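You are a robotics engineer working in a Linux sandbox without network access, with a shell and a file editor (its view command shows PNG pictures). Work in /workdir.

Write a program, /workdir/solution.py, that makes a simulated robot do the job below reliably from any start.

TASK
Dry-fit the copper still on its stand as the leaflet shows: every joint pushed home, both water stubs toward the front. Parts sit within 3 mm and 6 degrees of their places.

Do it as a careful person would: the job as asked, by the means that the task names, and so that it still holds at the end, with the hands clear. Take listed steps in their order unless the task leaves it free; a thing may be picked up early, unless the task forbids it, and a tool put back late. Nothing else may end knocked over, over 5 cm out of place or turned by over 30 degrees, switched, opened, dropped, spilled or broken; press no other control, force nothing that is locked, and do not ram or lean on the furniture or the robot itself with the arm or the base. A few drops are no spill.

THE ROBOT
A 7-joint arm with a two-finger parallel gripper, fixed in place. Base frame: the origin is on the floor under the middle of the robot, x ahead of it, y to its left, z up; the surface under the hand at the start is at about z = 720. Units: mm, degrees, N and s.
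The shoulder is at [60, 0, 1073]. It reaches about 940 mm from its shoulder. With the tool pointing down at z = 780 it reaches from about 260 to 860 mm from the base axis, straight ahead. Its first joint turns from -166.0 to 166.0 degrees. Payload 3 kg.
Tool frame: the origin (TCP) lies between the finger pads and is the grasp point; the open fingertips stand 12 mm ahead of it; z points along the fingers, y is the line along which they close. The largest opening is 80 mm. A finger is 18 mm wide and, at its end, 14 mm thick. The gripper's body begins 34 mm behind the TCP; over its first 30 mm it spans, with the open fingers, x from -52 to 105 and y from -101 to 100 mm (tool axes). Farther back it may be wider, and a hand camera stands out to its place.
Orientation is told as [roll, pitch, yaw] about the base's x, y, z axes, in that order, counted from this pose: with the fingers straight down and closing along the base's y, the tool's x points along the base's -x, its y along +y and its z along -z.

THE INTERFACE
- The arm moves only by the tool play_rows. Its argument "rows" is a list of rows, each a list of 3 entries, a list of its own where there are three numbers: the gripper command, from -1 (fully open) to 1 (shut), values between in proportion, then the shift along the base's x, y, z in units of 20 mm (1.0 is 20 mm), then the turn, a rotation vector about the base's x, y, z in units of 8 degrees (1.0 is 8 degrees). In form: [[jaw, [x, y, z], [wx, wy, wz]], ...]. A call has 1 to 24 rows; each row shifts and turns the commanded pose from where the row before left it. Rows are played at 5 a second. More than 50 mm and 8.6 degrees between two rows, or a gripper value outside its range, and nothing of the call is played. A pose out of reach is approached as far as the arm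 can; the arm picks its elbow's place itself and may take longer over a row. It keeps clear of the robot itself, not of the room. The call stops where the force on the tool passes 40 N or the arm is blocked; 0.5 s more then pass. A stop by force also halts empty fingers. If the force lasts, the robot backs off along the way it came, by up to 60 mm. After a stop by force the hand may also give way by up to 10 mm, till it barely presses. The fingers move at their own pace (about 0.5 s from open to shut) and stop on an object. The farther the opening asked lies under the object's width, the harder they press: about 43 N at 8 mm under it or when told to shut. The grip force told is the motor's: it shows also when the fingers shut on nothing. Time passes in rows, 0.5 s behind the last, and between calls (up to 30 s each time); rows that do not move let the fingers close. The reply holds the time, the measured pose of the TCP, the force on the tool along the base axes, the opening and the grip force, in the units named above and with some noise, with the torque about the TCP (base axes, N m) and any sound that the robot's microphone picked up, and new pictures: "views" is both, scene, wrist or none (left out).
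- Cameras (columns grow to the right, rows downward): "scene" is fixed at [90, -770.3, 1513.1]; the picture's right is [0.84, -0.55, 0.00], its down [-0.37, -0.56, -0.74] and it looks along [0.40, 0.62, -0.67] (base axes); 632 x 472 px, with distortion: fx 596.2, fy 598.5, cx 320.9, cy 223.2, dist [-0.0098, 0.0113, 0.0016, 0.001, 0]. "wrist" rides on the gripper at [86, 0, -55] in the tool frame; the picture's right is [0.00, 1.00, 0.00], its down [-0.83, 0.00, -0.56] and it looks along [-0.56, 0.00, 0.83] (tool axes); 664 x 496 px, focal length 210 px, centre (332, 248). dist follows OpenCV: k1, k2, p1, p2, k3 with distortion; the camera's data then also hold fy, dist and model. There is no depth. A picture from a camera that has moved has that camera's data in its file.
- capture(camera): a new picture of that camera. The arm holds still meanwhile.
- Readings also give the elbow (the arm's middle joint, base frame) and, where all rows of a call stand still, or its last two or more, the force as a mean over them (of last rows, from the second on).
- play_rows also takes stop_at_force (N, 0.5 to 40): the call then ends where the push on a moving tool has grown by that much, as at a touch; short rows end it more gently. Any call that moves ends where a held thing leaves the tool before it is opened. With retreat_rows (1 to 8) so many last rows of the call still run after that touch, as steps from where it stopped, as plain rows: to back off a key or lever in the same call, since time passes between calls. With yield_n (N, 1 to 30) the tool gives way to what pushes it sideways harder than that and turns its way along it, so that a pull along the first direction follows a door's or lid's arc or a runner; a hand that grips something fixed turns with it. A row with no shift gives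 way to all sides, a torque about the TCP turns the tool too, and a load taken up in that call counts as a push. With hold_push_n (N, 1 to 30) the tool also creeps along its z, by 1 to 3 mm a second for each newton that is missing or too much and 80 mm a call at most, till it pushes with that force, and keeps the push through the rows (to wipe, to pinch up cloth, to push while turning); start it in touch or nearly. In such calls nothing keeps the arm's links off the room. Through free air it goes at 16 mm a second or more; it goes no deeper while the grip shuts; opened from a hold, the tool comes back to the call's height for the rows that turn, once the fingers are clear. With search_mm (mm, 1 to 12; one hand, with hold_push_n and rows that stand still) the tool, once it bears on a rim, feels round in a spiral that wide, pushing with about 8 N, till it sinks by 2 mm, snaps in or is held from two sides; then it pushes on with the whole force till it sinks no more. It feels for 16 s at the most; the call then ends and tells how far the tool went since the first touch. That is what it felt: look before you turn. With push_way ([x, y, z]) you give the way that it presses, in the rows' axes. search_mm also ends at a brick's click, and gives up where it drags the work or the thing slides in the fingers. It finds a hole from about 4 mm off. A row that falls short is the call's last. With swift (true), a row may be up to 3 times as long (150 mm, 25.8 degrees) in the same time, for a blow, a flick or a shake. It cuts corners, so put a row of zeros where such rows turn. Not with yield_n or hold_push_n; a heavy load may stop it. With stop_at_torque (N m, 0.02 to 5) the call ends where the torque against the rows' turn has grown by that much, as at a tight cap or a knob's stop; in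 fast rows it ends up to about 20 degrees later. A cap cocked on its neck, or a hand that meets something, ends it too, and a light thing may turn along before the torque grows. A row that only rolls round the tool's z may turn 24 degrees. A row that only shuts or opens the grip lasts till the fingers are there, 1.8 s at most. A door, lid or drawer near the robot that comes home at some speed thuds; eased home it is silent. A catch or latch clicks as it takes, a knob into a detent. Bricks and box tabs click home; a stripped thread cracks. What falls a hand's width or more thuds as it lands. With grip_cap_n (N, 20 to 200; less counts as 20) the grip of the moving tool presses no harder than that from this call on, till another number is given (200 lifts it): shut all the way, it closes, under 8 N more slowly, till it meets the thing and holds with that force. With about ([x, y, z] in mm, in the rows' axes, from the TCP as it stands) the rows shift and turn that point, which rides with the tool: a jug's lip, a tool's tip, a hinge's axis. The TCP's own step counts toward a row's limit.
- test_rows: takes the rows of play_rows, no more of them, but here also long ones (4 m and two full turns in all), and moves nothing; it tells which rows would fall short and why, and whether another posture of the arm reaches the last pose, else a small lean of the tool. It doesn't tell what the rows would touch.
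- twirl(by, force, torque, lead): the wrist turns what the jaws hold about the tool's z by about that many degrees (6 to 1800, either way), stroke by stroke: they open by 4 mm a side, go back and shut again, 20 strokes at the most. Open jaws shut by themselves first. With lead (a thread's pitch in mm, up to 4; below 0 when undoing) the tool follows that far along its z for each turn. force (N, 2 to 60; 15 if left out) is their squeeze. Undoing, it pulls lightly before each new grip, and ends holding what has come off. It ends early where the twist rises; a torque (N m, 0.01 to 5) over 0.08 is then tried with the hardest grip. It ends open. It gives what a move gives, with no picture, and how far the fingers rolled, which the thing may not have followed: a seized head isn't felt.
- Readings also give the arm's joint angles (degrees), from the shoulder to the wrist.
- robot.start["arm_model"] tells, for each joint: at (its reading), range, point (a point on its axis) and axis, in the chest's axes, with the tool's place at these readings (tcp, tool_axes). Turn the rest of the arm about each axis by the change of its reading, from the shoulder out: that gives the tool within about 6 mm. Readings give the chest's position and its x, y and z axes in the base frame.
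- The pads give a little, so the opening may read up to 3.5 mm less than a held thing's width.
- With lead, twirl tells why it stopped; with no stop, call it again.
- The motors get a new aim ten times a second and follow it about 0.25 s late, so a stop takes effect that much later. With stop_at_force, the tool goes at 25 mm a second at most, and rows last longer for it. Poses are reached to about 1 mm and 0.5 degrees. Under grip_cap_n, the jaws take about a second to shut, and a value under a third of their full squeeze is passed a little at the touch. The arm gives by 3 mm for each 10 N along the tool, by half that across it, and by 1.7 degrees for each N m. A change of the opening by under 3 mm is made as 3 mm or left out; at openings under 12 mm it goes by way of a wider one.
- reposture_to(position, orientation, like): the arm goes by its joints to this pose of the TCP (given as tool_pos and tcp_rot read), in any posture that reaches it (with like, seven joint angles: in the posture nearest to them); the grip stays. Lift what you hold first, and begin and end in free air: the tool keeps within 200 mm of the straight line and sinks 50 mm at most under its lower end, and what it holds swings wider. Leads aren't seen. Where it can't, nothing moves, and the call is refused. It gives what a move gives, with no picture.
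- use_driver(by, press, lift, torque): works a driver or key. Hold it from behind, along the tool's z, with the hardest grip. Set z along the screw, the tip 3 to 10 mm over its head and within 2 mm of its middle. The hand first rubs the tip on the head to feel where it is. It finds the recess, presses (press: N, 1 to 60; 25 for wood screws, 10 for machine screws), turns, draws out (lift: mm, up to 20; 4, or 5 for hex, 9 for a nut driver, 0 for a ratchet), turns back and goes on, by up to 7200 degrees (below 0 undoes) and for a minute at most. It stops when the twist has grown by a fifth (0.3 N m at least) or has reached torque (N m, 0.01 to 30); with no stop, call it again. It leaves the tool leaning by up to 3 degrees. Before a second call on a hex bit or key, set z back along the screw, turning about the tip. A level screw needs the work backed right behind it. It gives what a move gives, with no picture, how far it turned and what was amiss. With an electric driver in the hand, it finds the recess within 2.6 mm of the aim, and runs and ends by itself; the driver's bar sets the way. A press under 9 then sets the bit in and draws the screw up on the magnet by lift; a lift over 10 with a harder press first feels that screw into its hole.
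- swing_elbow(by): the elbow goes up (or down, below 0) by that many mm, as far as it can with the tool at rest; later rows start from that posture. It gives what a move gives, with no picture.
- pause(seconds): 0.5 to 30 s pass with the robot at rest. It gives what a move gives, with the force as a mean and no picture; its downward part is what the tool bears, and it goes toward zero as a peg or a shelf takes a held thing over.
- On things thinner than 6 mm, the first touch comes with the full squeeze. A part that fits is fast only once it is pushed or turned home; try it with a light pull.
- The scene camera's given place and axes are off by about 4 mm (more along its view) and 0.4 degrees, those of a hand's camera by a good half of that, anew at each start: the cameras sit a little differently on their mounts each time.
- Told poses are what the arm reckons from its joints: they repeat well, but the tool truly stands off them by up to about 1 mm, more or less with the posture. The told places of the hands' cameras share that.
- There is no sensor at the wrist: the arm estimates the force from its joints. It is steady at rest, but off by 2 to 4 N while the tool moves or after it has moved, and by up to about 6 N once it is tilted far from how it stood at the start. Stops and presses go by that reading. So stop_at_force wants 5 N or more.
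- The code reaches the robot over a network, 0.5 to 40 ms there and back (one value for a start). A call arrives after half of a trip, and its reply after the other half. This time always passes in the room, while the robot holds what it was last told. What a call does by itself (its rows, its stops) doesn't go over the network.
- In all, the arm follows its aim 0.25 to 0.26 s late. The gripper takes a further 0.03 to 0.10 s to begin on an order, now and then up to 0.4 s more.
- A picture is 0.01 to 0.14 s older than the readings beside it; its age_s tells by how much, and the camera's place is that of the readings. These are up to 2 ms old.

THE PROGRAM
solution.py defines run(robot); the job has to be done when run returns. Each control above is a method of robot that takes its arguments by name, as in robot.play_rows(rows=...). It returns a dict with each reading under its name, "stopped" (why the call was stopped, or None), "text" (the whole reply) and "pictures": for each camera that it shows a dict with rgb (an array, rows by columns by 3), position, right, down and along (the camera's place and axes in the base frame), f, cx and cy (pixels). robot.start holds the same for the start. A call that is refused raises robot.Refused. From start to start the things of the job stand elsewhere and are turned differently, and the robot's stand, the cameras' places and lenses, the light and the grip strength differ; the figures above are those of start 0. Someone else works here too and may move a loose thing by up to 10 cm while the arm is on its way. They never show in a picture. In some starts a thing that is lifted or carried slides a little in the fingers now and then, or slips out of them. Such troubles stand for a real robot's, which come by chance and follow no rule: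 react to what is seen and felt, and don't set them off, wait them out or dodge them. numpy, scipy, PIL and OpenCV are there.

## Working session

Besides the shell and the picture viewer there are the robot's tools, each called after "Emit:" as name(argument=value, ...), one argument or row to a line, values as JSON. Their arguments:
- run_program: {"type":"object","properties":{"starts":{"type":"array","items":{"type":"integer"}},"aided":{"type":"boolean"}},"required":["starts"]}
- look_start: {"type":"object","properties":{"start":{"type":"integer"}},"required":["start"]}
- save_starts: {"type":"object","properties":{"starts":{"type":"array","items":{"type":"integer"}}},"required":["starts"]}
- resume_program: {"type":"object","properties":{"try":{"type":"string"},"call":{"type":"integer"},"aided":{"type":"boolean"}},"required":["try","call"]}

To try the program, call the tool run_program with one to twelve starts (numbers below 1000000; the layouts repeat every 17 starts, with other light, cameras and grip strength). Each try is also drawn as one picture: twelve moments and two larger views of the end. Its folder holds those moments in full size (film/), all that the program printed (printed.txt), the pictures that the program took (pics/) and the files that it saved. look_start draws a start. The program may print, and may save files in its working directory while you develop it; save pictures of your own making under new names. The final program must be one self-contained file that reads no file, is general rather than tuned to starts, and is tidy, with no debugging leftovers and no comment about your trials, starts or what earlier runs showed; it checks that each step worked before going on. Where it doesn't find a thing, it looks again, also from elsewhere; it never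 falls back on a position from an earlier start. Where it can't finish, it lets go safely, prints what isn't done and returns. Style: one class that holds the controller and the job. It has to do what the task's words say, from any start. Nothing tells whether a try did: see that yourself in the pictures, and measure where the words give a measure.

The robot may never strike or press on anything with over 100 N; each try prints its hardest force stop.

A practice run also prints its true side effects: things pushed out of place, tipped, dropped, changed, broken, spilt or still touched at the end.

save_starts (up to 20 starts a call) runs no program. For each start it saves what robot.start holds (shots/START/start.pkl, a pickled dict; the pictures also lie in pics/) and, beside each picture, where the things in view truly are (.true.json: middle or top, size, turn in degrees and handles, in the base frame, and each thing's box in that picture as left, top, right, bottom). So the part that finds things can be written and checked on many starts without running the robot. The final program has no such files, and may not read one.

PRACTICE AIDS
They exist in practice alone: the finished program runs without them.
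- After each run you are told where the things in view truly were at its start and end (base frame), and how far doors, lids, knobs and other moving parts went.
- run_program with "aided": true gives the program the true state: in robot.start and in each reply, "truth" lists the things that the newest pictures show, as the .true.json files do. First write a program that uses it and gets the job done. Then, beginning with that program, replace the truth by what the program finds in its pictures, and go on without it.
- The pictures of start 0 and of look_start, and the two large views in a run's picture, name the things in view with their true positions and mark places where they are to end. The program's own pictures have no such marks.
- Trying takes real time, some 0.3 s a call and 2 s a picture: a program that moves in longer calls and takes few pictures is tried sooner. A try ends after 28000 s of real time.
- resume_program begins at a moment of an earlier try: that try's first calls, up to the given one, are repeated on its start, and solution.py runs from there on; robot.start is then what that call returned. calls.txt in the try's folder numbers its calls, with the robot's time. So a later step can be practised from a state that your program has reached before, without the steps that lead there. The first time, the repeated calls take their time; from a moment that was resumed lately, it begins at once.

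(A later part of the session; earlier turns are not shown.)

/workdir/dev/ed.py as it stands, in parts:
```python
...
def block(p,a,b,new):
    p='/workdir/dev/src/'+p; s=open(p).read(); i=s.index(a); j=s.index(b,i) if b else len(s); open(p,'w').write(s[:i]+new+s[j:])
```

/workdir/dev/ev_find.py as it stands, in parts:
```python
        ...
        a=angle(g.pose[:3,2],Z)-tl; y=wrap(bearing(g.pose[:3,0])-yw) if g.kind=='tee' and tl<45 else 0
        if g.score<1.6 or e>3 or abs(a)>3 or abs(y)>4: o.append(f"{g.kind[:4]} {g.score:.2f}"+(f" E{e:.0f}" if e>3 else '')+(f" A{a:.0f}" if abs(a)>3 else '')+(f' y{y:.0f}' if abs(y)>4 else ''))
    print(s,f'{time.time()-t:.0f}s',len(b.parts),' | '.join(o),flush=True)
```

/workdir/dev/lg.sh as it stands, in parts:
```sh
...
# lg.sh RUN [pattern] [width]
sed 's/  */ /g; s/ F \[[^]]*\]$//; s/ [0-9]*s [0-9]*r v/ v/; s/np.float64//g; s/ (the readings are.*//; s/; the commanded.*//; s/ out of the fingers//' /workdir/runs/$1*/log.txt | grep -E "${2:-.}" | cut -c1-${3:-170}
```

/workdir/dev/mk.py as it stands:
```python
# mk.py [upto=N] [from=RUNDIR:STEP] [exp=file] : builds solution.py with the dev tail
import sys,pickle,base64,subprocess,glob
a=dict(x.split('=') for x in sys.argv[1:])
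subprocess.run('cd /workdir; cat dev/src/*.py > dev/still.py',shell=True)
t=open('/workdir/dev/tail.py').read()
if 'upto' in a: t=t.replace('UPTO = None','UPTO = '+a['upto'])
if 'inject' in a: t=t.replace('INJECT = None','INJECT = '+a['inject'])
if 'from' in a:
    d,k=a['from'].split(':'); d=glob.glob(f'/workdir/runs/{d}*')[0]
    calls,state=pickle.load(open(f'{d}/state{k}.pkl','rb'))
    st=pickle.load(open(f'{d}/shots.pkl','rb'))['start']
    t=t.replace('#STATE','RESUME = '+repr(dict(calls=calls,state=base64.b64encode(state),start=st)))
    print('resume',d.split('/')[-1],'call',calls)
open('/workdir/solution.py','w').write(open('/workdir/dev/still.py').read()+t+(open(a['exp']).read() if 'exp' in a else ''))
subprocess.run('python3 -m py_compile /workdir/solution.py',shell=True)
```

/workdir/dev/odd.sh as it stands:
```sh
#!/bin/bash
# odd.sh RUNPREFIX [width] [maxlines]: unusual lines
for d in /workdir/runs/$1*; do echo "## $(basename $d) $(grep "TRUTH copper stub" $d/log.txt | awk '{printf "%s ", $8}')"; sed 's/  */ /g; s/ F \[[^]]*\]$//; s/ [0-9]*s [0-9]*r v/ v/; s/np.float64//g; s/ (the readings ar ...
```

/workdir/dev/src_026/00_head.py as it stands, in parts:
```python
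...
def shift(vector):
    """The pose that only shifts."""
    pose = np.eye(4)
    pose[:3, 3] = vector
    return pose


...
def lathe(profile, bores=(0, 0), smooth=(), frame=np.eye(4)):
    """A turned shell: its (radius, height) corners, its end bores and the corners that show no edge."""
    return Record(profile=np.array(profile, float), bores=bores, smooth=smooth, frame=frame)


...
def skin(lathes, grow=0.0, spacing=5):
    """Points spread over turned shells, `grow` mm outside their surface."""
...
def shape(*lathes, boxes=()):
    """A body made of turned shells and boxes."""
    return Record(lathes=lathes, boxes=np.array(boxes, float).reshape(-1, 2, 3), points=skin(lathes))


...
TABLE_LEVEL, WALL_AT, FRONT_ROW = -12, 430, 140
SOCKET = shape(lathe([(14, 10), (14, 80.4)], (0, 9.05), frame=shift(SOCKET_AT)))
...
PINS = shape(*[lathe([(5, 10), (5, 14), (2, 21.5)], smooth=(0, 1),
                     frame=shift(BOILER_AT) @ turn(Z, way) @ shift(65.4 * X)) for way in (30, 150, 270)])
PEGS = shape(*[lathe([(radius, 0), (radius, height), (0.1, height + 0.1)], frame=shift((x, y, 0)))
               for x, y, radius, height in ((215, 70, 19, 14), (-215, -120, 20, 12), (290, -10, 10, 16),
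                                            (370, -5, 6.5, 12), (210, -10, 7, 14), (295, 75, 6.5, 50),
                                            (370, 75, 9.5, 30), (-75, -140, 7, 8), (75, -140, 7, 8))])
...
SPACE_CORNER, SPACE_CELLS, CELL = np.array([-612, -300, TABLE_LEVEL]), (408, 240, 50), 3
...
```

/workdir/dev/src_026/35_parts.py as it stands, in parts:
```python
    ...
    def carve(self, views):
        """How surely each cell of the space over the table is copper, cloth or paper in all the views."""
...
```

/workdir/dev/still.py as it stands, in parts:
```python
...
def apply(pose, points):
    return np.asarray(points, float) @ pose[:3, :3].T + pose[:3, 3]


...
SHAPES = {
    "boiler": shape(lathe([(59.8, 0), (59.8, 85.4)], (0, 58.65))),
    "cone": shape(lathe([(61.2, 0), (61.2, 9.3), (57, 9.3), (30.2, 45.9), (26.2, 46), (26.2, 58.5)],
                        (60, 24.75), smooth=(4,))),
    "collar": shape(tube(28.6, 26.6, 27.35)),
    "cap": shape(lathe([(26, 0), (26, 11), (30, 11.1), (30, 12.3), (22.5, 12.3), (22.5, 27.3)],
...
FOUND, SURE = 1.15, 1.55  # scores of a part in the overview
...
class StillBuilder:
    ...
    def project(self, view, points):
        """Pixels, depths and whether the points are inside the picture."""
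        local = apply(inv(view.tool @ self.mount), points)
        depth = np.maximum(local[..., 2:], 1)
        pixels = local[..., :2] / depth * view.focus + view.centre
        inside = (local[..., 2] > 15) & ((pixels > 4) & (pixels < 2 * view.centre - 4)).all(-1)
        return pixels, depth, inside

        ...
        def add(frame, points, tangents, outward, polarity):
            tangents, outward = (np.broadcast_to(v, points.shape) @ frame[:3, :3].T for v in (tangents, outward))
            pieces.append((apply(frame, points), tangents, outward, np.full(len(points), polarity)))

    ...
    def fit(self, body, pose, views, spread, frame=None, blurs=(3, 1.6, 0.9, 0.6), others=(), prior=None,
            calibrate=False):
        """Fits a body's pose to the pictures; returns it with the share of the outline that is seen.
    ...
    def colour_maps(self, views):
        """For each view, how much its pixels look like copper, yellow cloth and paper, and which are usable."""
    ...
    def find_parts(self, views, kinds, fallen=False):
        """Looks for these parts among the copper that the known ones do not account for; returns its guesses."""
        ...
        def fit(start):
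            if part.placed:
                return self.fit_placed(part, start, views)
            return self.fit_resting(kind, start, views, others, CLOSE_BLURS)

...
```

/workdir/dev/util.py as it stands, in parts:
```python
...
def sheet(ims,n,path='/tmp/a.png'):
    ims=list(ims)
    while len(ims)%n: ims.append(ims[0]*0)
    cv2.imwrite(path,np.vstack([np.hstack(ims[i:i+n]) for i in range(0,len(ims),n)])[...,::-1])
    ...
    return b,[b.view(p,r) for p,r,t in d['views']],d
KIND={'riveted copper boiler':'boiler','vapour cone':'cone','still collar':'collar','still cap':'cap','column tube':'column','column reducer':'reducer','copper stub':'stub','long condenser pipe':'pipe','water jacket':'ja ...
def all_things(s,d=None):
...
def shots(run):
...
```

```bash
cd /workdir; dev/odd.sh 026 170 14 2>&1 | grep -v "^026_start162" | head -170
```

```text
## 026_start153 
[99 v23] NOT HOME boiler
[142 v30] NOT HOME boiler
[553 v109] NOT HOME water jacket
 STOP 600 stopped in row 5: the held thing left the tool
[600 v116] SETBACK the tee slipped out of the fingers
[633 v125] stock: gone ['tee'] found [('tee', 1.57)]
[669 v132] NOT HOME upper tee
[752 v146] STRAYED reposture [ 42. -37. -13. 138. 81. 22. -44.] [ 59. -41. -24. 139. 70. 13. -39.]
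[762 v148] SLID 0.75 [-0.48 0.07 0.26] [0.54 2.61 0.14]
## 026_start154 
[74 v18] SLID 0.71 [ 0.55 -0. 5.99] [-0.17 1.33 -0.01]
[105 v23] NOT HOME boiler
 STOP 363 stopped in row 24: the held thing left the tool
[363 v75] SETBACK the pipe slipped out of the fingers
[394 v84] stock: gone ['pipe'] found [('pipe', 2.12)]
## 026_start155 
[46 v13] stock: gone ['tee'] found [('tee', 1.48)]
[117 v26] NOT HOME boiler
## 026_start156 
[71 v18] SLID 0.49 [0.24 0.21 4.2 ] [-0.03 -0.2 0. ]
[97 v23] NOT HOME boiler
[134 v30] NOT HOME boiler
[169 v37] NOT HOME boiler
[201 v44] NOT HOME boiler
[506 v105] SLID 0.86 [-3.85 -0.09 1.63] [ 0. 0. -0.]
 STOP 576 stopped in row 4: the held thing left the tool
 SOUND 576 ['heard: thud']
[576 v117] SETBACK the jacket slipped out of the fingers
[608 v126] stock: gone ['jacket'] found [('jacket', 1.83)]
[712 v145] SLID 0.43 [ 2.51 -0.04 -0.52] [-0.01 -1.15 0.01]
[722 v147] plug 1 1.82 8.80 True
[733 v149] plug 2 10.87 8.78 True
[744 v151] plug 3 12.32 8.77 True
## 026_start157 
[57 v15] SETBACK a part is no longer where it was
[88 v24] stock: gone ['boiler'] found [('boiler', 1.91)]
[140 v34] NOT HOME boiler
## 026_start158 
[78 v18] SLID 0.53 [-0.24 -0.01 3.74] [-0.09 0.13 -0. ]
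[110 v23] NOT HOME boiler
[150 v30] NOT HOME boiler
[287 v56] SLID 0.60 [-0.21 0.05 2.96] [ 0.01 0.01 -0. ]
## 026_start159 
[49 v13] stock: gone ['tee'] found [('tee', 1.52)]
[111 v26] NOT HOME boiler
 STOP 292 stopped in row 5: the held thing left the tool
[292 v64] SETBACK the reducer slipped out of the fingers
[323 v73] stock: gone ['reducer'] found [('reducer', 1.95)]
 STOP 373 stopped in row 4: the held thing left the tool
[373 v83] SETBACK the stub slipped out of the fingers
[406 v92] stock: gone ['stub'] found [('stub', 1.79)]
[627 v134] NOT HOME upper tee
## 026_start160 
[106 v23] NOT HOME boiler
 STOP 166 stopped in row 5: the held thing left the tool
[166 v34] SETBACK the cone slipped out of the fingers
[196 v43] stock: gone ['cone', 'collar'] found [('cone', 1.47), ('collar', 1.89)]
[205 v46] staging vapour cone 2.38 [ 2.83 60.6 -5.83] [-0.71 0. 0.71] 125.40
[215 v48] SETBACK the fingers did not shut well on the cone
[245 v57] stock: gone ['cone'] found [('cone', 1.49)]
[255 v60] staging vapour cone 2.39 [-3.15 60.6 -5.46] [0.79 0. 0.62] 125.40
[284 v66] SETBACK a part is no longer where it was
[314 v75] stock: gone ['cone'] found [('cone', 1.54)]
[351 v83] SLID 0.67 [ 2.03 -0.08 -0.59] [-0.14 -7.76 0.43]
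[760 v162] SLID 0.63 [ 2.09 -0.01 0.47] [0. 1.05 0.08]
[775 v164] NOT HOME upper water stub
## 026_start161 
[96 v23] NOT HOME boiler
[215 v49] SLID 0.62 [-0.08 0.09 2.89] [-0.04 0.02 0. ]
 STOP 350 stopped in row 6: the held thing left the tool
[350 v75] SETBACK the pipe slipped out of the fingers
[383 v84] stock: gone ['pipe'] found [('pipe', 1.95)]
 STOP 506 stopped in row 5: the held thing left the tool
 SOUND 506 ['heard: thud']
[506 v108] SETBACK the jacket slipped out of the fingers
[538 v117] stock: gone ['jacket'] found [('jacket', 1.81)]
[672 v141] SETBACK no clear way for the arm
[712 v147] SLID 0.71 [0.11 0.05 1.57] [ 1.75 -0.2 -0.06]
## 026_start162 
[75 v18] SLID 0.59 [-0.5 0.07 1.87] [-0.09 0.33 -0. ]
[107 v23] NOT HOME boiler
 STOP 536 stopped in row 5: the held thing left the tool
[536 v105] SETBACK the tee slipped out of the fingers
[567 v114] stock: gone ['tee'] found [('tee', 1.13)]
[589 v120] missing ['tee']
[589 v120] SETBACK no tee was found
[620 v129] stock: gone [] found [('tee', 1.08)]
[640 v134] SETBACK a part is no longer where it was
[673 v143] stock: gone ['tee'] found [('tee', 1.22)]
[698 v148] SETBACK a part is no longer where it was
[728 v157] stock: gone ['tee'] found [('tee', 1.01)]
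[746 v163] missing ['tee']
[746 v163] SETBACK no tee was found
## 026_start163 
[31 v9] SETBACK the stand was not found
 STOP 107 stopped in row 5: the held thing left the tool
[107 v26] SETBACK the boiler slipped out of the fingers
[139 v35] stock: gone ['boiler'] found [('boiler', 1.83)]
[161 v40] SLID 0.65 [ 0.03 -0.02 1.67] [-0.4 1.12 0.01]
[189 v45] NOT HOME boiler
[225 v52] NOT HOME boiler
[268 v59] NOT HOME boiler
 STOP 316 stopped in row 3: the held thing left the tool
[316 v69] SETBACK the cone slipped out of the fingers
[357 v81] stock: gone [] found []
 STOP 442 stopped in row 5: the held thing left the tool
[442 v98] SETBACK the column slipped out of the fingers
[473 v107] stock: gone ['column'] found [('column', 1.83)]
## 026_start164 
[95 v23] NOT HOME boiler
[522 v102] NOT HOME water jacket
```

```bash
cd /workdir; cp -r dev/src dev/src_026b 2>/dev/null; cat > dev/ev_stock.py <<'E'
"""ev_stock.py OUT PART/OF : replays the searches of take_stock on the overview pictures; truth from aided runs or the run's own final finding"""
import sys,re,os; sys.path.insert(0,'/workdir/dev')
from util import *
k,n=map(int,sys.argv[2].split('/'))
out=open(sys.argv[1],'w')
pat=sys.argv[3] if len(sys.argv)>3 else '0[12][95016]'
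runs=[r for r in sorted(glob.glob(f'/workdir/runs/{pat}_start*')) if os.path.exists(r+'/shots.pkl') and int(os.path.basename(r)[:3])>=19]
def centre(kind,T):
    p=SHAPES[kind].points;return apply(T,(p.min(0)+p.max(0))/2)
for r in runs[k::n]:
    name=os.path.basename(r)
    ev=[(int(m[1]),eval(m[2]),m[3]) for m in re.finditer(r" v(\d+)\] stock: gone (\[.*?\]) found (\[.*\])F?",re.sub(r' F \[.*','',open(r+'/log.txt').read()))]
    if not ev: continue
    b,at,S=shots(name)
    seen=set()
    for N,gone,found in ev:
        kinds=[f[0] for f in eval(found)]
        if not kinds or sum(1 for s in seen if s[1]==tuple(kinds))>=2: continue
        seen.add((N,tuple(kinds)))
        idx=range(N-9,N) if N>13 else range(9)
        views=[at(i) for i in idx]; at(N-1)
        truth=[t for i in idx for t in (S[i]['truth'] or [])]
        if name=='026_start162': truth=[dict(name='jacket tee',centre=[697,219,735],tilt=90)]
        if not b.parts: continue
        for kind in gone:
            c=[p for p in b.parts if p.kind==kind]
            def q(p):
                return (not p.doubted, b.fit(SHAPES[kind],p.pose,views,(1,1,1,1,1,1),blurs=(.9,))[1])
            if c: 
                w=min(c,key=q); b.parts=[p for p in b.parts if p is not w]
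        b.held=None
        t=time.time()
        G=b.find_parts(views,kinds)
        o=[]
        for g in G:
            T=[x for x in truth if KIND.get(x['name'])==g.kind]
            e=min([norm(centre(g.kind,g.pose)-x['centre']) for x in T],default=np.nan)
            o.append(f"{g.kind} {g.score:.2f} E{e:.0f} at {np.round(apply(inv(b.kit),centre(g.kind,g.pose)))}")
        G2=b.find_parts(views,kinds) if all(g.score>FOUND for g in G) else []
        print(name,N,' | '.join(o),'|| false',[f"{g.score:.2f}" for g in G2],file=out,flush=True)
E
python3 dev/mk.py >/dev/null; export OMP_NUM_THREADS=1 OPENBLAS_NUM_THREADS=1; (time python3 dev/ev_stock.py /tmp/old0.txt 0/2) 2>&1 | tail -4 & python3 dev/ev_stock.py /tmp/old1.txt 1/2; wait; sort /tmp/old[01].txt
```

```text
real	9m28.652s
user	9m8.800s
sys	0m14.187s
019_start103 124 cap 1.90 E1 at [-70. 164.   1.] | reducer 1.21 E3 at [-178.   95.   23.] | column 1.26 E25 at [-116.   56.   30.] | pipe 2.15 E1 at [309.  71. 137.] || false ['0.80', '0.66', '0.67', '1.00']
019_start103 39 collar 1.68 E1 at [-224.   80.   13.] || false ['0.76']
019_start103 74 column 2.11 E0 at [ 153. -132.   40.] || false ['0.57']
019_start103 97 jacket 1.89 E0 at [384.  70.  60.] | stub 1.87 E1 at [383. -10.  23.] | tee 1.99 E1 at [229. -13.  29.] | tee 1.81 E1 at [ 396. -108.   29.] || false ['0.83', '1.49', '1.08', '1.08']
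019_start107 31 stub 1.90 E1 at [ 240. -100.   16.] || false ['1.14']
019_start111 45 cap 2.10 E1 at [-268.  -48.   14.] || false ['0.86']
019_start113 107 tee 1.96 E0 at [154. -63.  29.] || false ['1.16']
019_start113 25 boiler 1.92 E1 at [-383.   42.   43.] || false ['0.45']
019_start113 51 collar 2.07 E1 at [-221.   57.   14.] || false ['0.86']
019_start115 118 swan neck 1.70 E1 at [-19. -55.  18.] || false ['0.84']
019_start115 127 swan neck 1.63 E0 at [-19. -56.  19.] || false ['0.82']
019_start116 13 tee 1.46 E3 at [232. 114.  30.] || false ['1.32']
019_start116 151 stub 1.64 E1 at [ 19. -33.  18.] || false ['1.48']
019_start116 160 stub 1.73 E1 at [ 18. -33.  18.] || false ['1.36']
019_start116 80 pipe 1.99 E2 at [295.  75. 137.] || false ['0.77']
019_start118 13 stub 1.53 E3 at [ 241. -100.   16.] || false ['1.04']
019_start119 112 reducer 1.99 E1 at [-257.  -44.   20.] || false ['0.87']
019_start119 46 cap 2.21 E1 at [-215.  -30.   14.] || false ['0.97']
019_start119 64 column 2.17 E1 at [ 173. -109.   40.] || false ['0.76']
019_start119 76 column 2.21 E1 at [ 91. -41.  50.] || false ['0.69']
019_start119 95 reducer 1.86 E1 at [-257.  -43.   20.] || false ['0.93']
020_start121 154 stub 1.98 E1 at [  75. -119.    8.] || false ['1.37']
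020_start121 32 cone 2.06 E1 at [-374. -103.   29.] || false ['0.62']
020_start121 58 cap 1.91 E1 at [-216.  -29.   14.] || false ['0.82']
020_start121 98 pipe 1.47 E1 at [ 85. 185.  -5.] || false ['0.66']
020_start122 114 tee 1.52 E2 at [244. 156.  17.] || false ['1.01']
020_start122 143 swan neck 0.83 E789 at [295.  75.  33.] || false []
020_start122 158 swan neck 0.84 E786 at [294.  77.  29.] || false []
020_start122 81 tee 1.88 E2 at [217. -11.  29.] || false ['0.96']
020_start123 108 reducer 1.80 E1 at [-270.  -24.   20.] || false ['0.80']
020_start123 120 reducer 1.73 E1 at [-258.   59.   20.] || false ['0.82']
020_start123 164 pipe 1.93 E0 at [295.  74. 137.] || false ['0.65']
020_start123 185 tee 1.62 E1 at [-263. -132.   12.] || false ['1.09']
020_start123 211 jacket 1.71 E1 at [225. -31.  11.] || false ['0.61']
020_start123 244 swan neck 1.51 E1 at [  68. -171.    9.] || false ['0.83']
020_start123 25 boiler 1.82 E1 at [-393.   11.   42.] || false ['0.36']
020_start123 259 swan neck 1.54 E3 at [  82. -130.   13.] || false ['0.89']
020_start123 58 cap 1.78 E1 at [-220.  -24.   14.] || false ['0.73']
020_start123 70 cap 1.89 E1 at [-204.  -19.   14.] || false ['0.75']
020_start124 109 jacket 1.68 E1 at [267. 337.  -1.] || false ['0.63']
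020_start124 97 jacket 1.42 E0 at [268. 337.  -1.] || false ['0.61']
020_start125 149 tee 1.76 E1 at [190. -14.  17.] || false ['1.12']
020_start125 161 tee 1.74 E1 at [191.   1.  16.] || false ['1.09']
020_start125 196 stub 1.92 E1 at [  61. -129.    8.] || false ['1.44']
020_start125 32 cone 1.99 E1 at [-432. -159.   24.] || false ['0.48']
020_start125 51 collar 1.94 E1 at [-216.   64.   14.] || false ['0.69']
020_start125 83 reducer 2.20 E1 at [-288.  -59.   34.] || false ['0.96']
020_start125 95 reducer 1.88 E1 at [-383. -149.   21.] || false ['0.83']
020_start126 110 stub 2.02 E1 at [356. -15.  23.] || false ['1.08']
020_start126 152 jacket 1.88 E1 at [ 102. -158.   11.] || false ['0.60']
020_start126 163 swan neck 0.85 E901 at [290.  75.  32.] || false []
020_start126 199 swan neck 0.84 E902 at [295.  76.  32.] || false []
020_start126 53 cap 2.05 E1 at [-301.    4.   14.] || false ['0.79']
020_start126 65 cap 2.12 E1 at [-301.    4.   14.] || false ['0.91']
020_start126 84 column 1.69 E2 at [ 37. 171.   8.] || false ['0.83']
020_start127 108 stub 1.81 E2 at [240. -97.  16.] || false ['1.40']
020_start127 131 jacket 1.93 E1 at [370.  75.  60.] || false ['0.57']
020_start127 157 stub 1.83 E1 at [310. -99.  16.] || false ['1.39']
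020_start127 53 column 1.93 E1 at [ 202. -164.   41.] || false ['0.65']
020_start128 136 jacket 1.91 E1 at [ 73. -41.  71.] || false ['0.59']
020_start128 173 swan neck 1.44 E1 at [-105. -204.    1.] || false ['0.88']
020_start128 69 swan neck 1.57 E1 at [-110. -255.   -2.] | column 1.94 E1 at [ -52. -135.   21.] || false ['0.73', '0.69']
020_start129 123 stub 2.07 E1 at [ 310. -101.   16.] || false ['1.54']
020_start129 142 swan neck 1.88 E1 at [ 64. -97.  10.] || false ['0.95']
020_start129 154 swan neck 1.99 E1 at [ 65. -97.  10.] || false ['0.98']
020_start129 83 tee 2.04 E2 at [230.  -2.  29.] || false ['1.10']
020_start130 119 tee 2.05 E1 at [215. -16.  29.] || false ['1.01']
020_start130 145 jacket 1.99 E0 at [370.  75.  60.] || false ['0.78']
020_start130 178 swan neck 1.78 E1 at [-160. -177.   13.] || false ['0.89']
020_start130 39 collar 1.92 E1 at [-216.   64.   14.] || false ['0.76']
020_start130 58 cap 1.97 E1 at [-215.  -30.   14.] || false ['0.79']
020_start130 91 stub 2.20 E0 at [351. -49.  24.] || false ['1.09']
020_start131 115 stub 1.77 E0 at [ 240. -100.   16.] || false ['1.38']
020_start131 13 column 1.54 E3 at [183.  94.  41.] || false ['0.63']
020_start131 141 tee 1.60 E1 at [168.  30.  12.] || false ['0.97']
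020_start131 204 swan neck 1.47 E1 at [  27. -189.   12.] || false ['0.83']
020_start131 77 pipe 1.98 E1 at [295.  76. 137.] || false ['0.57']
020_start131 96 tee 1.86 E1 at [217. -10.  29.] || false ['1.02']
020_start132 125 tee 1.70 E1 at [124. -13.  39.] || false ['1.08']
020_start132 165 stub 1.61 E1 at [ 310. -100.   16.] || false ['1.34']
020_start132 187 swan neck 1.37 E1 at [ -5. -93.  12.] || false ['0.80']
020_start132 199 swan neck 1.41 E7 at [ -6. -92.   6.] || false ['0.76']
020_start132 32 cone 1.93 E1 at [-400. -170.   25.] || false ['0.44']
020_start132 43 cone 1.94 E1 at [-427. -184.   24.] || false ['0.42']
020_start132 76 column 1.04 E6 at [174. 146.  10.] || false []
021_start133 13 column 1.45 E1 at [ 85. 184.  10.] | tee 1.34 E1 at [232. 114.  29.] || false ['0.82', '1.14']
021_start136 13 tee 1.50 E4 at [450.  90.  17.] || false ['1.13']
025_start141 130 tee 1.52 E1 at [396. -32.  29.] || false ['0.99']
025_start141 145 tee 1.86 E1 at [376. -59.  29.] || false ['0.96']
025_start141 171 swan neck 1.35 E3 at [ 13. -60.  16.] || false ['0.76']
025_start141 202 swan neck 1.47 E4 at [-337.  -69.   12.] || false ['0.80']
025_start141 34 stub 1.74 E0 at [ 310. -100.   16.] || false ['1.05']
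025_start141 53 collar 1.67 E1 at [-215.   65.   13.] || false ['0.65']
025_start142 124 tee 1.41 E1 at [333. 179.   0.] || false ['1.01']
025_start142 152 swan neck 2.02 E1 at [ -21. -154.   18.] || false ['0.93']
025_start142 56 cap 2.00 E1 at [-213.  -43.   13.] || false ['0.77']
025_start144 70 cap 2.14 E1 at [-215.  -31.   14.] || false ['0.91']
025_start145 121 tee 1.80 E1 at [231.  -1.  30.] || false ['1.05']
025_start148 13 swan neck 1.48 E2 at [  27. -190.   14.] | column 1.32 E1 at [183.  94.  41.] || false ['0.69', '0.57']
025_start149 13 column 1.55 E2 at [175. 179.   9.] || false ['0.86']
025_start149 59 cap 1.77 E1 at [-214.  -28.   14.] || false ['0.81']
025_start150 131 stub 1.92 E1 at [ 241. -108.   16.] || false ['1.45']
025_start150 56 collar 1.97 E1 at [-215.   65.   13.] || false ['0.78']
025_start150 68 collar 2.02 E1 at [-214.   65.   14.] || false ['0.84']
025_start151 13 tee 1.51 E2 at [471.  57.   0.] || false ['1.01']
025_start151 27 boiler 1.74 E0 at [-347.    6.   42.] || false ['0.43']
025_start151 70 collar 1.82 E0 at [-190.   60.   13.] || false ['0.74']
026_start153 125 tee 1.57 Enan at [427. 135.   0.] || false ['1.07']
026_start154 84 pipe 2.12 Enan at [131.  23. 147.] || false ['0.53']
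026_start155 13 tee 1.51 Enan at [448. -19.  18.] || false ['1.09']
026_start156 126 jacket 1.83 Enan at [177.  78.  60.] || false ['0.69']
026_start157 24 boiler 1.91 Enan at [-332.   -8.   43.] || false ['0.48']
026_start159 13 tee 1.52 Enan at [364. 160.   8.] || false ['1.03']
026_start159 73 reducer 1.95 Enan at [-275. -143.   34.] || false ['0.90']
026_start159 92 stub 1.79 Enan at [368. -40.  23.] || false ['0.98']
026_start160 43 cone 1.47 Enan at [-152.  148.   26.] | collar 1.89 Enan at [-231.   42.   14.] || false ['0.62', '0.74']
026_start160 57 cone 1.49 Enan at [-147.  146.   26.] || false ['0.58']
026_start160 75 cone 1.54 Enan at [-366. -112.   38.] || false ['0.52']
026_start161 117 jacket 1.81 Enan at [210.  21.  11.] || false ['0.68']
026_start161 84 pipe 1.95 Enan at [296.  75. 138.] || false ['0.57']
026_start162 114 tee 1.13 E229 at [217.  82.  11.] || false []
026_start162 129 tee 1.08 E679 at [-217. -111.   10.] || false []
026_start163 107 column 1.83 Enan at [181.  45.  40.] || false ['0.68']
026_start163 35 boiler 1.83 Enan at [-359.   73.   43.] || false ['0.42']
```

```bash
cd /workdir; grep -n "CHOCKS\|PEGS\|FITTINGS" dev/src/*.py; cat > /tmp/g.py <<'E'
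import sys; sys.path.insert(0,'/workdir/dev')
from util import *
rows=[]
for run,N,loc in (('026_start162',114,(443,48,0)),('020_start132',76,(174,146,0)),('025_start142',124,(333,179,0)),('021_start133',9,(232,114,20)),('020_start124',97,(268,337,0)),('026_start159',9,(364,160,8))):
    b,at,S=shots(run)
    views=[at(i) for i in range(N-9,N)]; at(max(N-1,12))
    p=apply(b.kit,loc)
    views=sorted(views,key=lambda v:b.project(v,p[None])[1][0,0]+1000*~b.project(v,p[None])[2][0])[:3]
    maps=b.colour_maps(views); print(run,b.tones)
    for v,m in zip(views,maps):
        px=np.int32(b.project(v,p[None])[0][0]); lo=np.clip(px-50,0,(664-100,496-100)); sl=np.s_[lo[1]:lo[1]+100,lo[0]:lo[0]+100]
        rgb=cv2.GaussianBlur(v.rgb,(0,0),.8); med=cv2.medianBlur(np.uint8(np.clip(v.rgb,0,255)),15)
        L=np.log(rgb+6); M=np.log(np.float32(med)+6)
        gl=np.clip((L[...,2]-M[...,2]-.08)/.1,0,1)*(M[...,0]-M[...,1]>b.tones[-12][0]-.05)
        cop=np.exp(m[...,0])-.15
        new=cv2.morphologyEx(np.float32(np.maximum(gl,cop)),cv2.MORPH_CLOSE,np.ones((3,3)))
        R=lambda a:cv2.resize(a,(200,200),interpolation=cv2.INTER_NEAREST)
        G=lambda a:R(np.dstack([np.uint8(np.clip(a*255,0,255))]*3))
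        rows+=[R(np.uint8(np.clip(v.rgb[sl],0,255))),G(cop[sl]),G(new[sl])]
    for x,y,h in ((215,70,14),(-215,-120,12)):
        for v in views[:2]:
            px,_,ins=b.project(v,apply(b.kit,(x,y,h))[None]); px=np.int32(px[0])
            if ins[0]: L=np.log(v.rgb[px[1],px[0]]+6); print('  peg',L[:2]-L[1:])
sheet(rows,9)
E
python3 /tmp/g.py
```

```text
dev/src/00_head.py:212:PEGS = shape(*[lathe([(radius, 0), (radius, height), (0.1, height + 0.1)], frame=shift((x, y, 0)))
dev/src/00_head.py:217:CHOCKS = np.array([at + (x, side * y, z) for at in CRADLES for x, side, y, z in
dev/src/00_head.py:219:FITTINGS = np.vstack([SOCKET.points, PINS.points, PEGS.points, CHOCKS])
dev/src/10_arm.py:97:        clouds += [] if self.kit is None else [apply(self.kit, FITTINGS)]
026_start162 {-12: array([0.22, 0.27], dtype=float32), 0: array([-0.05,  0.09], dtype=float32), 10: array([0.01, 0.03], dtype=float32)}
  peg [0.14 0.26]
  peg [0.18 0.29]
020_start132 {-12: array([0.29, 0.28], dtype=float32), 0: array([0.03, 0.12], dtype=float32), 10: array([0.09, 0.06], dtype=float32)}
  peg [0.19 0.28]
  peg [0.25 0.3 ]
  peg [0.18 0.26]
025_start142 {-12: array([0.18, 0.2 ], dtype=float32), 0: array([-0.09,  0.02], dtype=float32), 10: array([-0.04, -0.03], dtype=float32)}
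  peg [0.09 0.18]
  peg [0.1  0.21]
  peg [0.09 0.18]
021_start133 {-12: array([0.21, 0.23], dtype=float32), 0: array([-0.06,  0.06], dtype=float32), 10: array([-0.,  0.], dtype=float32)}
  peg [0.15 0.25]
  peg [0.1  0.23]
020_start124 {-12: array([0.25, 0.29], dtype=float32), 0: array([-0.02,  0.11], dtype=float32), 10: array([0.04, 0.05], dtype=float32)}
  peg [0.17 0.28]
  peg [0.13 0.26]
026_start159 {-12: array([0.21, 0.24], dtype=float32), 0: array([-0.05,  0.07], dtype=float32), 10: array([0.  , 0.01], dtype=float32)}
  peg [0.2  0.27]
  peg [0.1  0.22]
```

View /tmp/a.png

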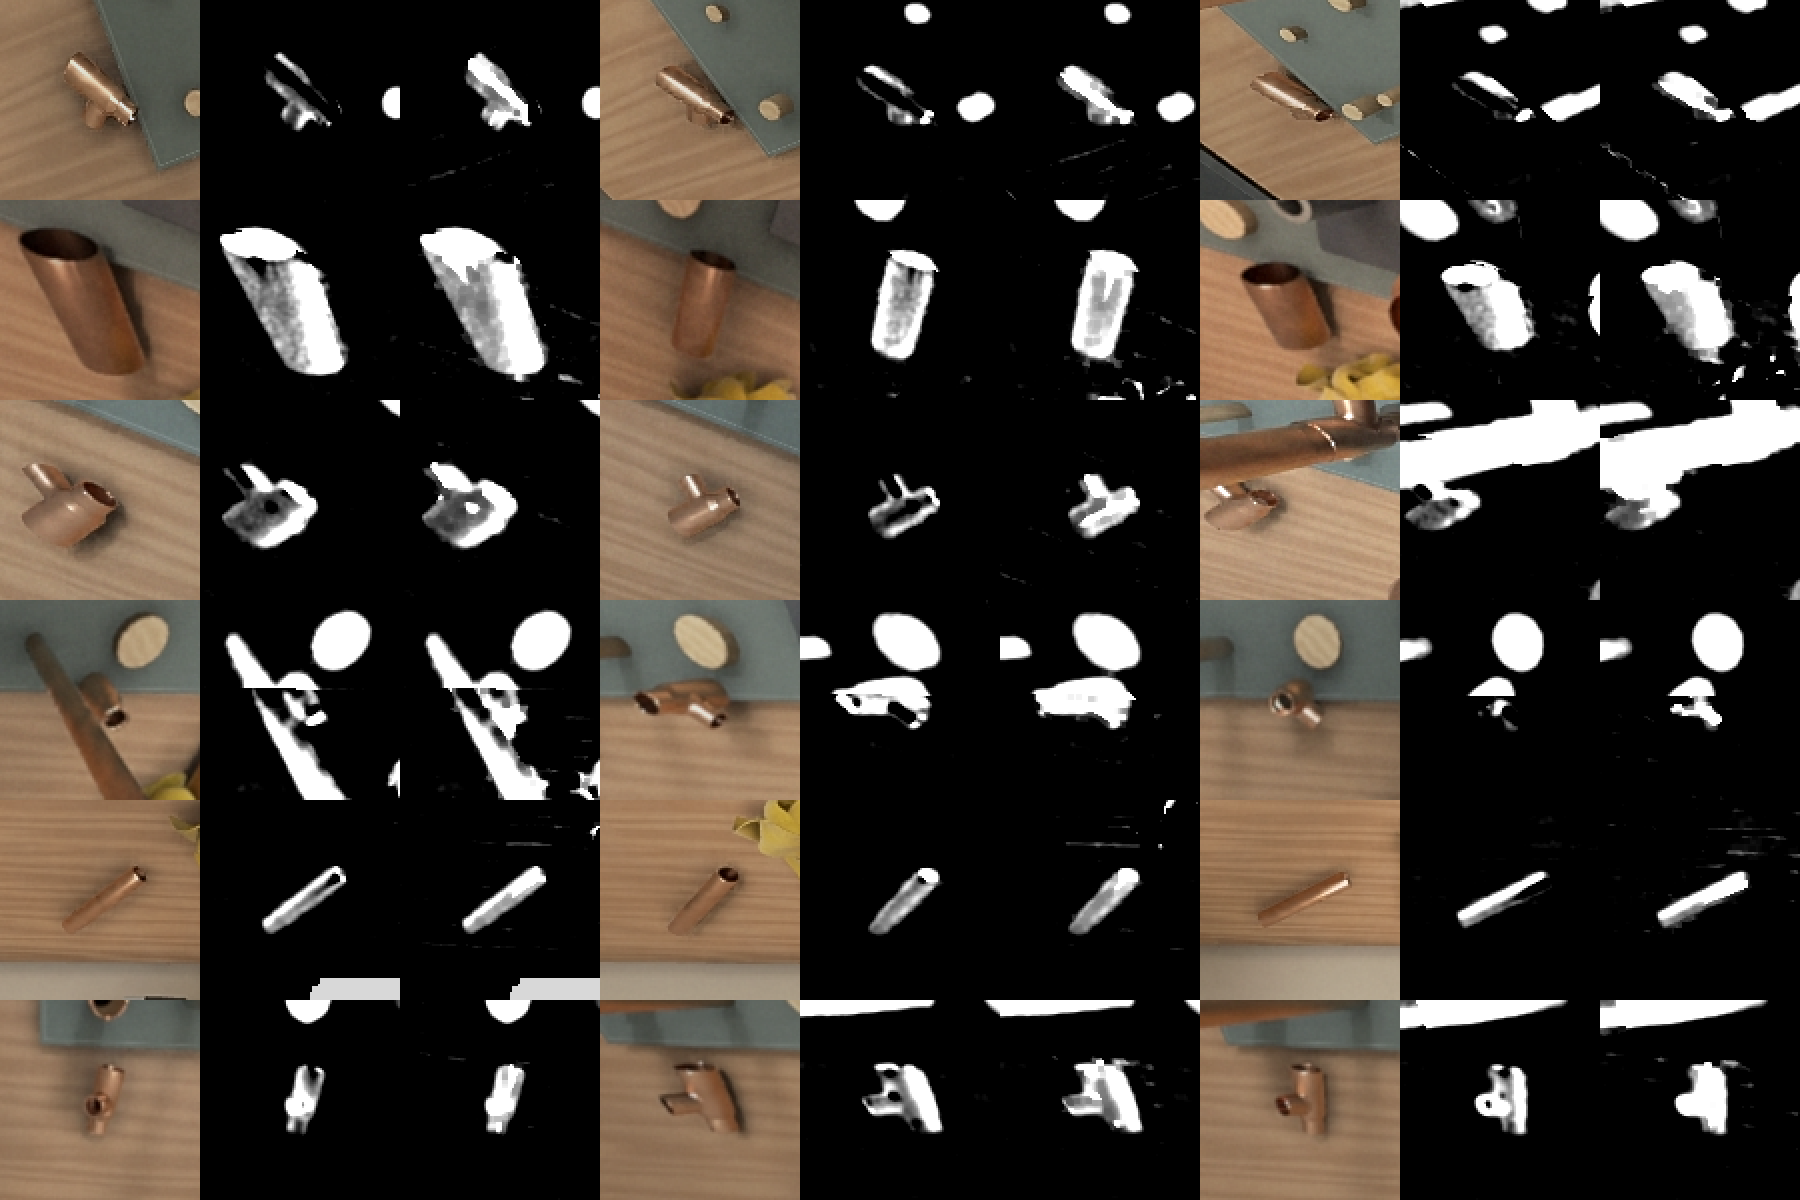

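```bash
cd /workdir; cat dev/ed.py; cat > /tmp/e.py <<'E'
import sys; sys.path.insert(0,'/workdir/dev')
from ed import *
block('00_head.py','PEGS = shape(','SPACE_CORNER, SPACE_CELLS','''PEGS = [skin([lathe([(radius, 0), (radius, height), (0.1, height + 0.1)], frame=shift((x, y, 0)))])
        for x, y, radius, height in ((215, 70, 19, 14), (-215, -120, 20, 12), (290, -10, 10, 16), (370, -5, 6.5, 12),
                                     (210, -10, 7, 14), (295, 75, 6.5, 50), (370, 75, 9.5, 30), (-75, -140, 7, 8),
                                     (75, -140, 7, 8))]
CRADLES, CRADLE_LEVEL = np.array([(240, -100, 0), (310, -100, 0)], float), 8
CHOCKS = [at + np.array(list(product((-11.5, -8.5, 8.5, 11.5), (11, 14, 17), (2, 5, 8, 11, 14)))) * (1, side, 1)
          for at in CRADLES for side in (-1, 1)]
FITTINGS = np.vstack([SOCKET.points, PINS.points, *PEGS, *CHOCKS])
''')
block('35_parts.py','        maps = []\n','    def carve(','''        maps, wood = [], self.tones[TABLE_LEVEL]
        for view, (hue, ground, _, free) in zip(views, layers):
            usual = np.float32(sum((ground == level) * tone[0] for level, tone in self.tones.items()))
            for wooden in PEGS + CHOCKS:
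                pixels, _, inside = self.project(view, apply(self.kit, wooden))
                if inside.any():
                    cv2.fillConvexPoly(usual, cv2.convexHull(np.int32(pixels[inside].round())), float(wood[0]))
            cloth = np.clip((hue[..., 1] - hue[..., 0] - wood[1] + wood[0] - 0.3) / 0.15, 0, 1)
            paper = np.clip((wood[0] - hue[..., 0] - 0.08) / 0.08, 0, 1) * (ground == TABLE_LEVEL)
            copper = np.clip((hue[..., 0] - cv2.dilate(usual, np.ones((5, 5))) - 0.03) / 0.1, 0, 1)
            copper = np.maximum(copper, self.glints(view, wood) * (ground == TABLE_LEVEL))
            copper = cv2.morphologyEx(copper, cv2.MORPH_CLOSE, np.ones((3, 3))) * (1 - cloth)
            evidence = np.log(np.dstack([copper, cloth, paper]) + 0.15)
            maps.append(np.float32(np.dstack([evidence, np.ones(free.shape)]) * free[..., None]))
        return maps

    @staticmethod
    def glints(view, wood):
        """How much each pixel shines out of reddish surroundings, as polished copper does on the wooden table."""
        around = np.log(cv2.medianBlur(np.uint8(view.rgb.clip(0, 255)), 15) + np.float32(6))
        shine = np.log(cv2.GaussianBlur(view.rgb[..., 2], (0, 0), 0.8) + 6) - around[..., 2]
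        return np.clip((shine - 0.08) / 0.1, 0, 1) * (around[..., 0] - around[..., 1] > wood[0] - 0.05)

''')
E
python3 /tmp/e.py; sed -n 205,222p dev/src/00_head.py; sed -n 25,62p dev/src/35_parts.py; python3 dev/mk.py; python3 dev/undef.py
```

```text
def sub(p,a,b,cnt=1):
    p='/workdir/dev/src/'+p; s=open(p).read(); assert a in s,(p,a); open(p,'w').write(s.replace(a,b) if cnt==0 else s.replace(a,b,cnt))
def block(p,a,b,new):
    p='/workdir/dev/src/'+p; s=open(p).read(); i=s.index(a); j=s.index(b,i) if b else len(s); open(p,'w').write(s[:i]+new+s[j:])
BOILER_AT, SOCKET_AT = np.array([-55.0, 0, 0]), np.array([95.0, 0, 0])
BOARD, PLATE = ((-420, -185, -12), (420, 115, 0)), ((-140, -75, 0), (140, 75, 10))
TABLE_LEVEL, WALL_AT, FRONT_ROW = -12, 430, 140
SOCKET = shape(lathe([(14, 10), (14, 80.4)], (0, 9.05), frame=shift(SOCKET_AT)))
STAND = shape(*SOCKET.lathes, boxes=[PLATE, BOARD])
PINS = shape(*[lathe([(5, 10), (5, 14), (2, 21.5)], smooth=(0, 1),
                     frame=shift(BOILER_AT) @ turn(Z, way) @ shift(65.4 * X)) for way in (30, 150, 270)])
PEGS = [skin([lathe([(radius, 0), (radius, height), (0.1, height + 0.1)], frame=shift((x, y, 0)))])
        for x, y, radius, height in ((215, 70, 19, 14), (-215, -120, 20, 12), (290, -10, 10, 16), (370, -5, 6.5, 12),
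                                     (210, -10, 7, 14), (295, 75, 6.5, 50), (370, 75, 9.5, 30), (-75, -140, 7, 8),
                                     (75, -140, 7, 8))]
CRADLES, CRADLE_LEVEL = np.array([(240, -100, 0), (310, -100, 0)], float), 8
CHOCKS = [at + np.array(list(product((-11.5, -8.5, 8.5, 11.5), (11, 14, 17), (2, 5, 8, 11, 14)))) * (1, side, 1)
          for at in CRADLES for side in (-1, 1)]
FITTINGS = np.vstack([SOCKET.points, PINS.points, *PEGS, *CHOCKS])
SPACE_CORNER, SPACE_CELLS, CELL = np.array([-612, -300, TABLE_LEVEL]), (408, 240, 50), 3

# The leaflet's steps: the part, the earlier steps whose parts it goes onto (none: the stand), its place
            ground = self.support(spots)
            near = (abs(spots[..., 0]) < 560) & (abs(spots[..., 1] + 35) < 200) & (free > 0)
            layers.append((logs[..., :2] - logs[..., 1:], ground, near, cv2.erode(free, np.ones((9, 9)))))
        for level in (TABLE_LEVEL, 0, PLATE[1][2]):
            if level not in self.tones:
                samples = [hue[near & (ground == level)] for hue, ground, near, _ in layers]
                self.tones[level] = np.median(np.vstack(samples), 0)
        maps, wood = [], self.tones[TABLE_LEVEL]
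        for view, (hue, ground, _, free) in zip(views, layers):
            usual = np.float32(sum((ground == level) * tone[0] for level, tone in self.tones.items()))
            for wooden in PEGS + CHOCKS:
                pixels, _, inside = self.project(view, apply(self.kit, wooden))
                if inside.any():
                    cv2.fillConvexPoly(usual, cv2.convexHull(np.int32(pixels[inside].round())), float(wood[0]))
            cloth = np.clip((hue[..., 1] - hue[..., 0] - wood[1] + wood[0] - 0.3) / 0.15, 0, 1)
            paper = np.clip((wood[0] - hue[..., 0] - 0.08) / 0.08, 0, 1) * (ground == TABLE_LEVEL)
            copper = np.clip((hue[..., 0] - cv2.dilate(usual, np.ones((5, 5))) - 0.03) / 0.1, 0, 1)
            copper = np.maximum(copper, self.glints(view, wood) * (ground == TABLE_LEVEL))
            copper = cv2.morphologyEx(copper, cv2.MORPH_CLOSE, np.ones((3, 3))) * (1 - cloth)
            evidence = np.log(np.dstack([copper, cloth, paper]) + 0.15)
            maps.append(np.float32(np.dstack([evidence, np.ones(free.shape)]) * free[..., None]))
        return maps

    @staticmethod
    def glints(view, wood):
        """How much each pixel shines out of reddish surroundings, as polished copper does on the wooden table."""
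        around = np.log(cv2.medianBlur(np.uint8(view.rgb.clip(0, 255)), 15) + np.float32(6))
        shine = np.log(cv2.GaussianBlur(view.rgb[..., 2], (0, 0), 0.8) + 6) - around[..., 2]
        return np.clip((shine - 0.08) / 0.1, 0, 1) * (around[..., 0] - around[..., 1] > wood[0] - 0.05)

    def carve(self, views):
        """How surely each cell of the space over the table is copper, cloth or paper in all the views."""
        volume = np.zeros((*SPACE_CELLS[::-1], 4), np.float32)
        for view, colours in zip(views, self.colour_maps(views)):
            lens = np.array([(view.focus, 0, view.centre[0]), (0, view.focus, view.centre[1]), (0, 0, 1)])
            to_pixel = lens @ (inv(view.tool @ self.mount) @ self.kit @ shift(SPACE_CORNER))[:3] * (CELL, CELL, CELL, 1)
            for level, sheet in enumerate(volume):
                plane = np.c_[to_pixel[:, :2], to_pixel[:, 2:] @ (level, 1)]Traceback (most recent call last):
  File "/workdir/dev/undef.py", line 2, in <module>
    src=open(sys.argv[1]).read(); t=ast.parse(src)
             ~~~~~~~~^^^
IndexError: list index out of range
```

```bash
cd /workdir; export OMP_NUM_THREADS=1 OPENBLAS_NUM_THREADS=1; python3 dev/ev_stock.py /tmp/new0.txt 0/2 & python3 dev/ev_stock.py /tmp/new1.txt 1/2; wait; cat > /tmp/cmp.py <<'E'
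import sys,re,glob,numpy as np,collections
def load(p):
    d={}
    for f in glob.glob(p):
        for l in open(f):
            k=' '.join(l.split()[:2]); a,f2=l.split('|| false')
            fs=eval(f2)
            for i,m in enumerate(re.finditer(r'([a-z]+(?: neck)?) (\d\.\d\d) E(\w+) at \[(.*?)\]',a)):
                d[k,i]=(m[1],float(m[2]),m[3],np.array(m[4].split(),float),float(fs[i]) if i<len(fs) else np.nan)
    return d
A,B=load(sys.argv[1]),load(sys.argv[2])
st=collections.defaultdict(list)
for k in sorted(A):
    if k not in B: continue
    a,b=A[k],B[k]
    st[a[0]].append((a[1],b[1],a[4],b[4]))
    if abs(a[1]-b[1])>.15 or np.linalg.norm(a[3]-b[3])>3 or b[1]<1.55: print(k,a[0],a[1],'->',b[1],'E',a[2],b[2],b[3],'false',a[4],b[4])
for k,v in st.items():
    v=np.array(v); print(k,len(v),'true mean',v[:,:2].mean(0).round(2),'false max',np.nanmax(v[:,2:],0))
E
python3 /tmp/cmp.py '/tmp/old?.txt' '/tmp/new?.txt'
```

```text
Still running in the background as job /tmp/bash_jobs.1000/3ea7a67455ee (pid 9973).
```

```bash
cat /tmp/bash_jobs.1000/3ea7a67455ee/std*
```

```text
('019_start103 124', 1) reducer 1.21 -> 1.25 E 3 3 [-178.   95.   23.] false 0.66 0.88
('019_start103 124', 2) column 1.26 -> 1.25 E 25 25 [-116.   56.   30.] false 0.67 1.02
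('019_start103 124', 3) pipe 2.15 -> 1.93 E 1 1 [309.  71. 137.] false 1.0 1.44
('019_start103 97', 1) stub 1.87 -> 1.33 E 1 8 [ 325. -104.    9.] false 1.49 1.74
('019_start103 97', 2) tee 1.99 -> 1.75 E 1 1 [229. -13.  29.] false 1.08 1.15
('019_start107 31', 0) stub 1.9 -> 1.5 E 1 1 [ 240. -100.   16.] false 1.14 1.17
('019_start116 13', 0) tee 1.46 -> 1.66 E 3 3 [232. 114.  30.] false 1.32 1.29
('019_start116 80', 0) pipe 1.99 -> 1.78 E 2 2 [295.  75. 137.] false 0.77 0.97
('019_start118 13', 0) stub 1.53 -> 1.09 E 3 588 [-253.  219.   -3.] false 1.04 nan
('020_start121 98', 0) pipe 1.47 -> 1.76 E 1 1 [ 85. 185.  -5.] false 0.66 1.34
('020_start122 143', 0) swan neck 0.83 -> 1.16 E 789 994 [-130.  235.    3.] false nan 1.2
('020_start122 158', 0) swan neck 0.84 -> 1.15 E 786 1007 [-157.  230.   -0.] false nan 0.84
('020_start122 81', 0) tee 1.88 -> 1.52 E 2 2 [217. -11.  29.] false 0.96 1.06
('020_start123 164', 0) pipe 1.93 -> 1.7 E 0 0 [295.  74. 137.] false 0.65 1.08
('020_start124 97', 0) jacket 1.42 -> 1.5 E 0 0 [268. 337.  -1.] false 0.61 1.13
('020_start126 110', 0) stub 2.02 -> 1.66 E 1 1 [356. -15.  23.] false 1.08 1.14
('020_start126 163', 0) swan neck 0.85 -> 1.01 E 901 991 [-211.  200.   14.] false nan nan
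('020_start126 199', 0) swan neck 0.84 -> 1.15 E 902 987 [-209.  207.    4.] false nan 0.86
('020_start127 108', 0) stub 1.81 -> 1.36 E 2 2 [240. -97.  16.] false 1.4 1.17
('020_start127 131', 0) jacket 1.93 -> 1.74 E 1 1 [370.  75.  60.] false 0.57 0.83
('020_start127 157', 0) stub 1.83 -> 1.48 E 1 1 [310. -99.  16.] false 1.39 1.09
('020_start128 173', 0) swan neck 1.44 -> 1.69 E 1 1 [-105. -204.    1.] false 0.88 1.07
('020_start128 69', 0) swan neck 1.57 -> 1.88 E 1 2 [-110. -255.   -2.] false 0.73 0.84
('020_start129 123', 0) stub 2.07 -> 1.61 E 1 1 [ 310. -101.   16.] false 1.54 1.28
('020_start130 119', 0) tee 2.05 -> 1.68 E 1 1 [215. -16.  29.] false 1.01 1.06
('020_start130 145', 0) jacket 1.99 -> 1.83 E 0 0 [370.  75.  60.] false 0.78 0.96
('020_start131 115', 0) stub 1.77 -> 1.34 E 0 1 [ 240. -100.   15.] false 1.38 1.17
('020_start131 13', 0) column 1.54 -> 1.51 E 3 3 [183.  94.  41.] false 0.63 0.71
('020_start131 204', 0) swan neck 1.47 -> 1.7 E 1 1 [  27. -189.   12.] false 0.83 1.15
('020_start131 77', 0) pipe 1.98 -> 1.81 E 1 1 [295.  76. 137.] false 0.57 1.33
('020_start131 96', 0) tee 1.86 -> 1.56 E 1 1 [217. -10.  29.] false 1.02 1.07
('020_start132 165', 0) stub 1.61 -> 1.21 E 1 1 [ 310. -100.   16.] false 1.34 1.04
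('020_start132 187', 0) swan neck 1.37 -> 1.37 E 1 1 [ -5. -93.  12.] false 0.8 1.03
('020_start132 199', 0) swan neck 1.41 -> 1.42 E 7 7 [ -6. -92.   6.] false 0.76 0.68
('020_start132 76', 0) column 1.04 -> 1.05 E 6 8 [173. 151.  10.] false nan nan
('021_start133 13', 1) tee 1.34 -> 1.44 E 1 1 [232. 114.  30.] false 1.14 1.3
('025_start141 171', 0) swan neck 1.35 -> 1.35 E 3 3 [ 13. -60.  16.] false 0.76 1.04
('025_start141 202', 0) swan neck 1.47 -> 1.48 E 4 4 [-337.  -69.   12.] false 0.8 1.12
('025_start141 34', 0) stub 1.74 -> 1.08 E 0 625 [-316.  185.   -3.] false 1.05 nan
('025_start142 124', 0) tee 1.41 -> 1.67 E 1 1 [333. 179.   0.] false 1.01 1.01
('025_start148 13', 0) swan neck 1.48 -> 1.67 E 2 2 [  27. -190.   14.] false 0.69 1.15
('025_start148 13', 1) column 1.32 -> 1.29 E 1 1 [183.  94.  41.] false 0.57 0.54
('025_start150 131', 0) stub 1.92 -> 1.51 E 1 1 [ 241. -108.   16.] false 1.45 1.16
('026_start153 125', 0) tee 1.57 -> 1.76 E nan nan [427. 135.   0.] false 1.07 1.23
('026_start155 13', 0) tee 1.51 -> 1.76 E nan nan [448. -19.  18.] false 1.09 1.08
('026_start160 43', 0) cone 1.47 -> 1.51 E nan nan [-152.  148.   26.] false 0.62 0.65
('026_start161 84', 0) pipe 1.95 -> 1.79 E nan nan [296.  75. 138.] false 0.57 1.15
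('026_start162 114', 0) tee 1.13 -> 1.3 E 229 11 [434.  42.   5.] false nan 1.21
('026_start162 129', 0) tee 1.08 -> 1.49 E 679 1 [443.  47.   2.] false nan 1.1
cap 12 true mean [1.99 1.99] false max [0.97 1.15]
reducer 8 true mean [1.83 1.84] false max [0.96 1.01]
column 13 true mean [1.7  1.71] false max [0.86 1.02]
pipe 7 true mean [1.94 1.84] false max [1.   1.44]
collar 9 true mean [1.89 1.89] false max [0.86 0.93]
jacket 10 true mean [1.8  1.79] false max [0.83 1.14]
stub 17 true mean [1.84 1.56] false max [1.54 1.74]
tee 26 true mean [1.64 1.68] false max [1.32 1.34]
boiler 5 true mean [1.84 1.84] false max [0.48 0.64]
swan neck 20 true mean [1.45 1.57] false max [0.98 1.31]
cone 7 true mean [1.77 1.8 ] false max [0.62 0.78]
```

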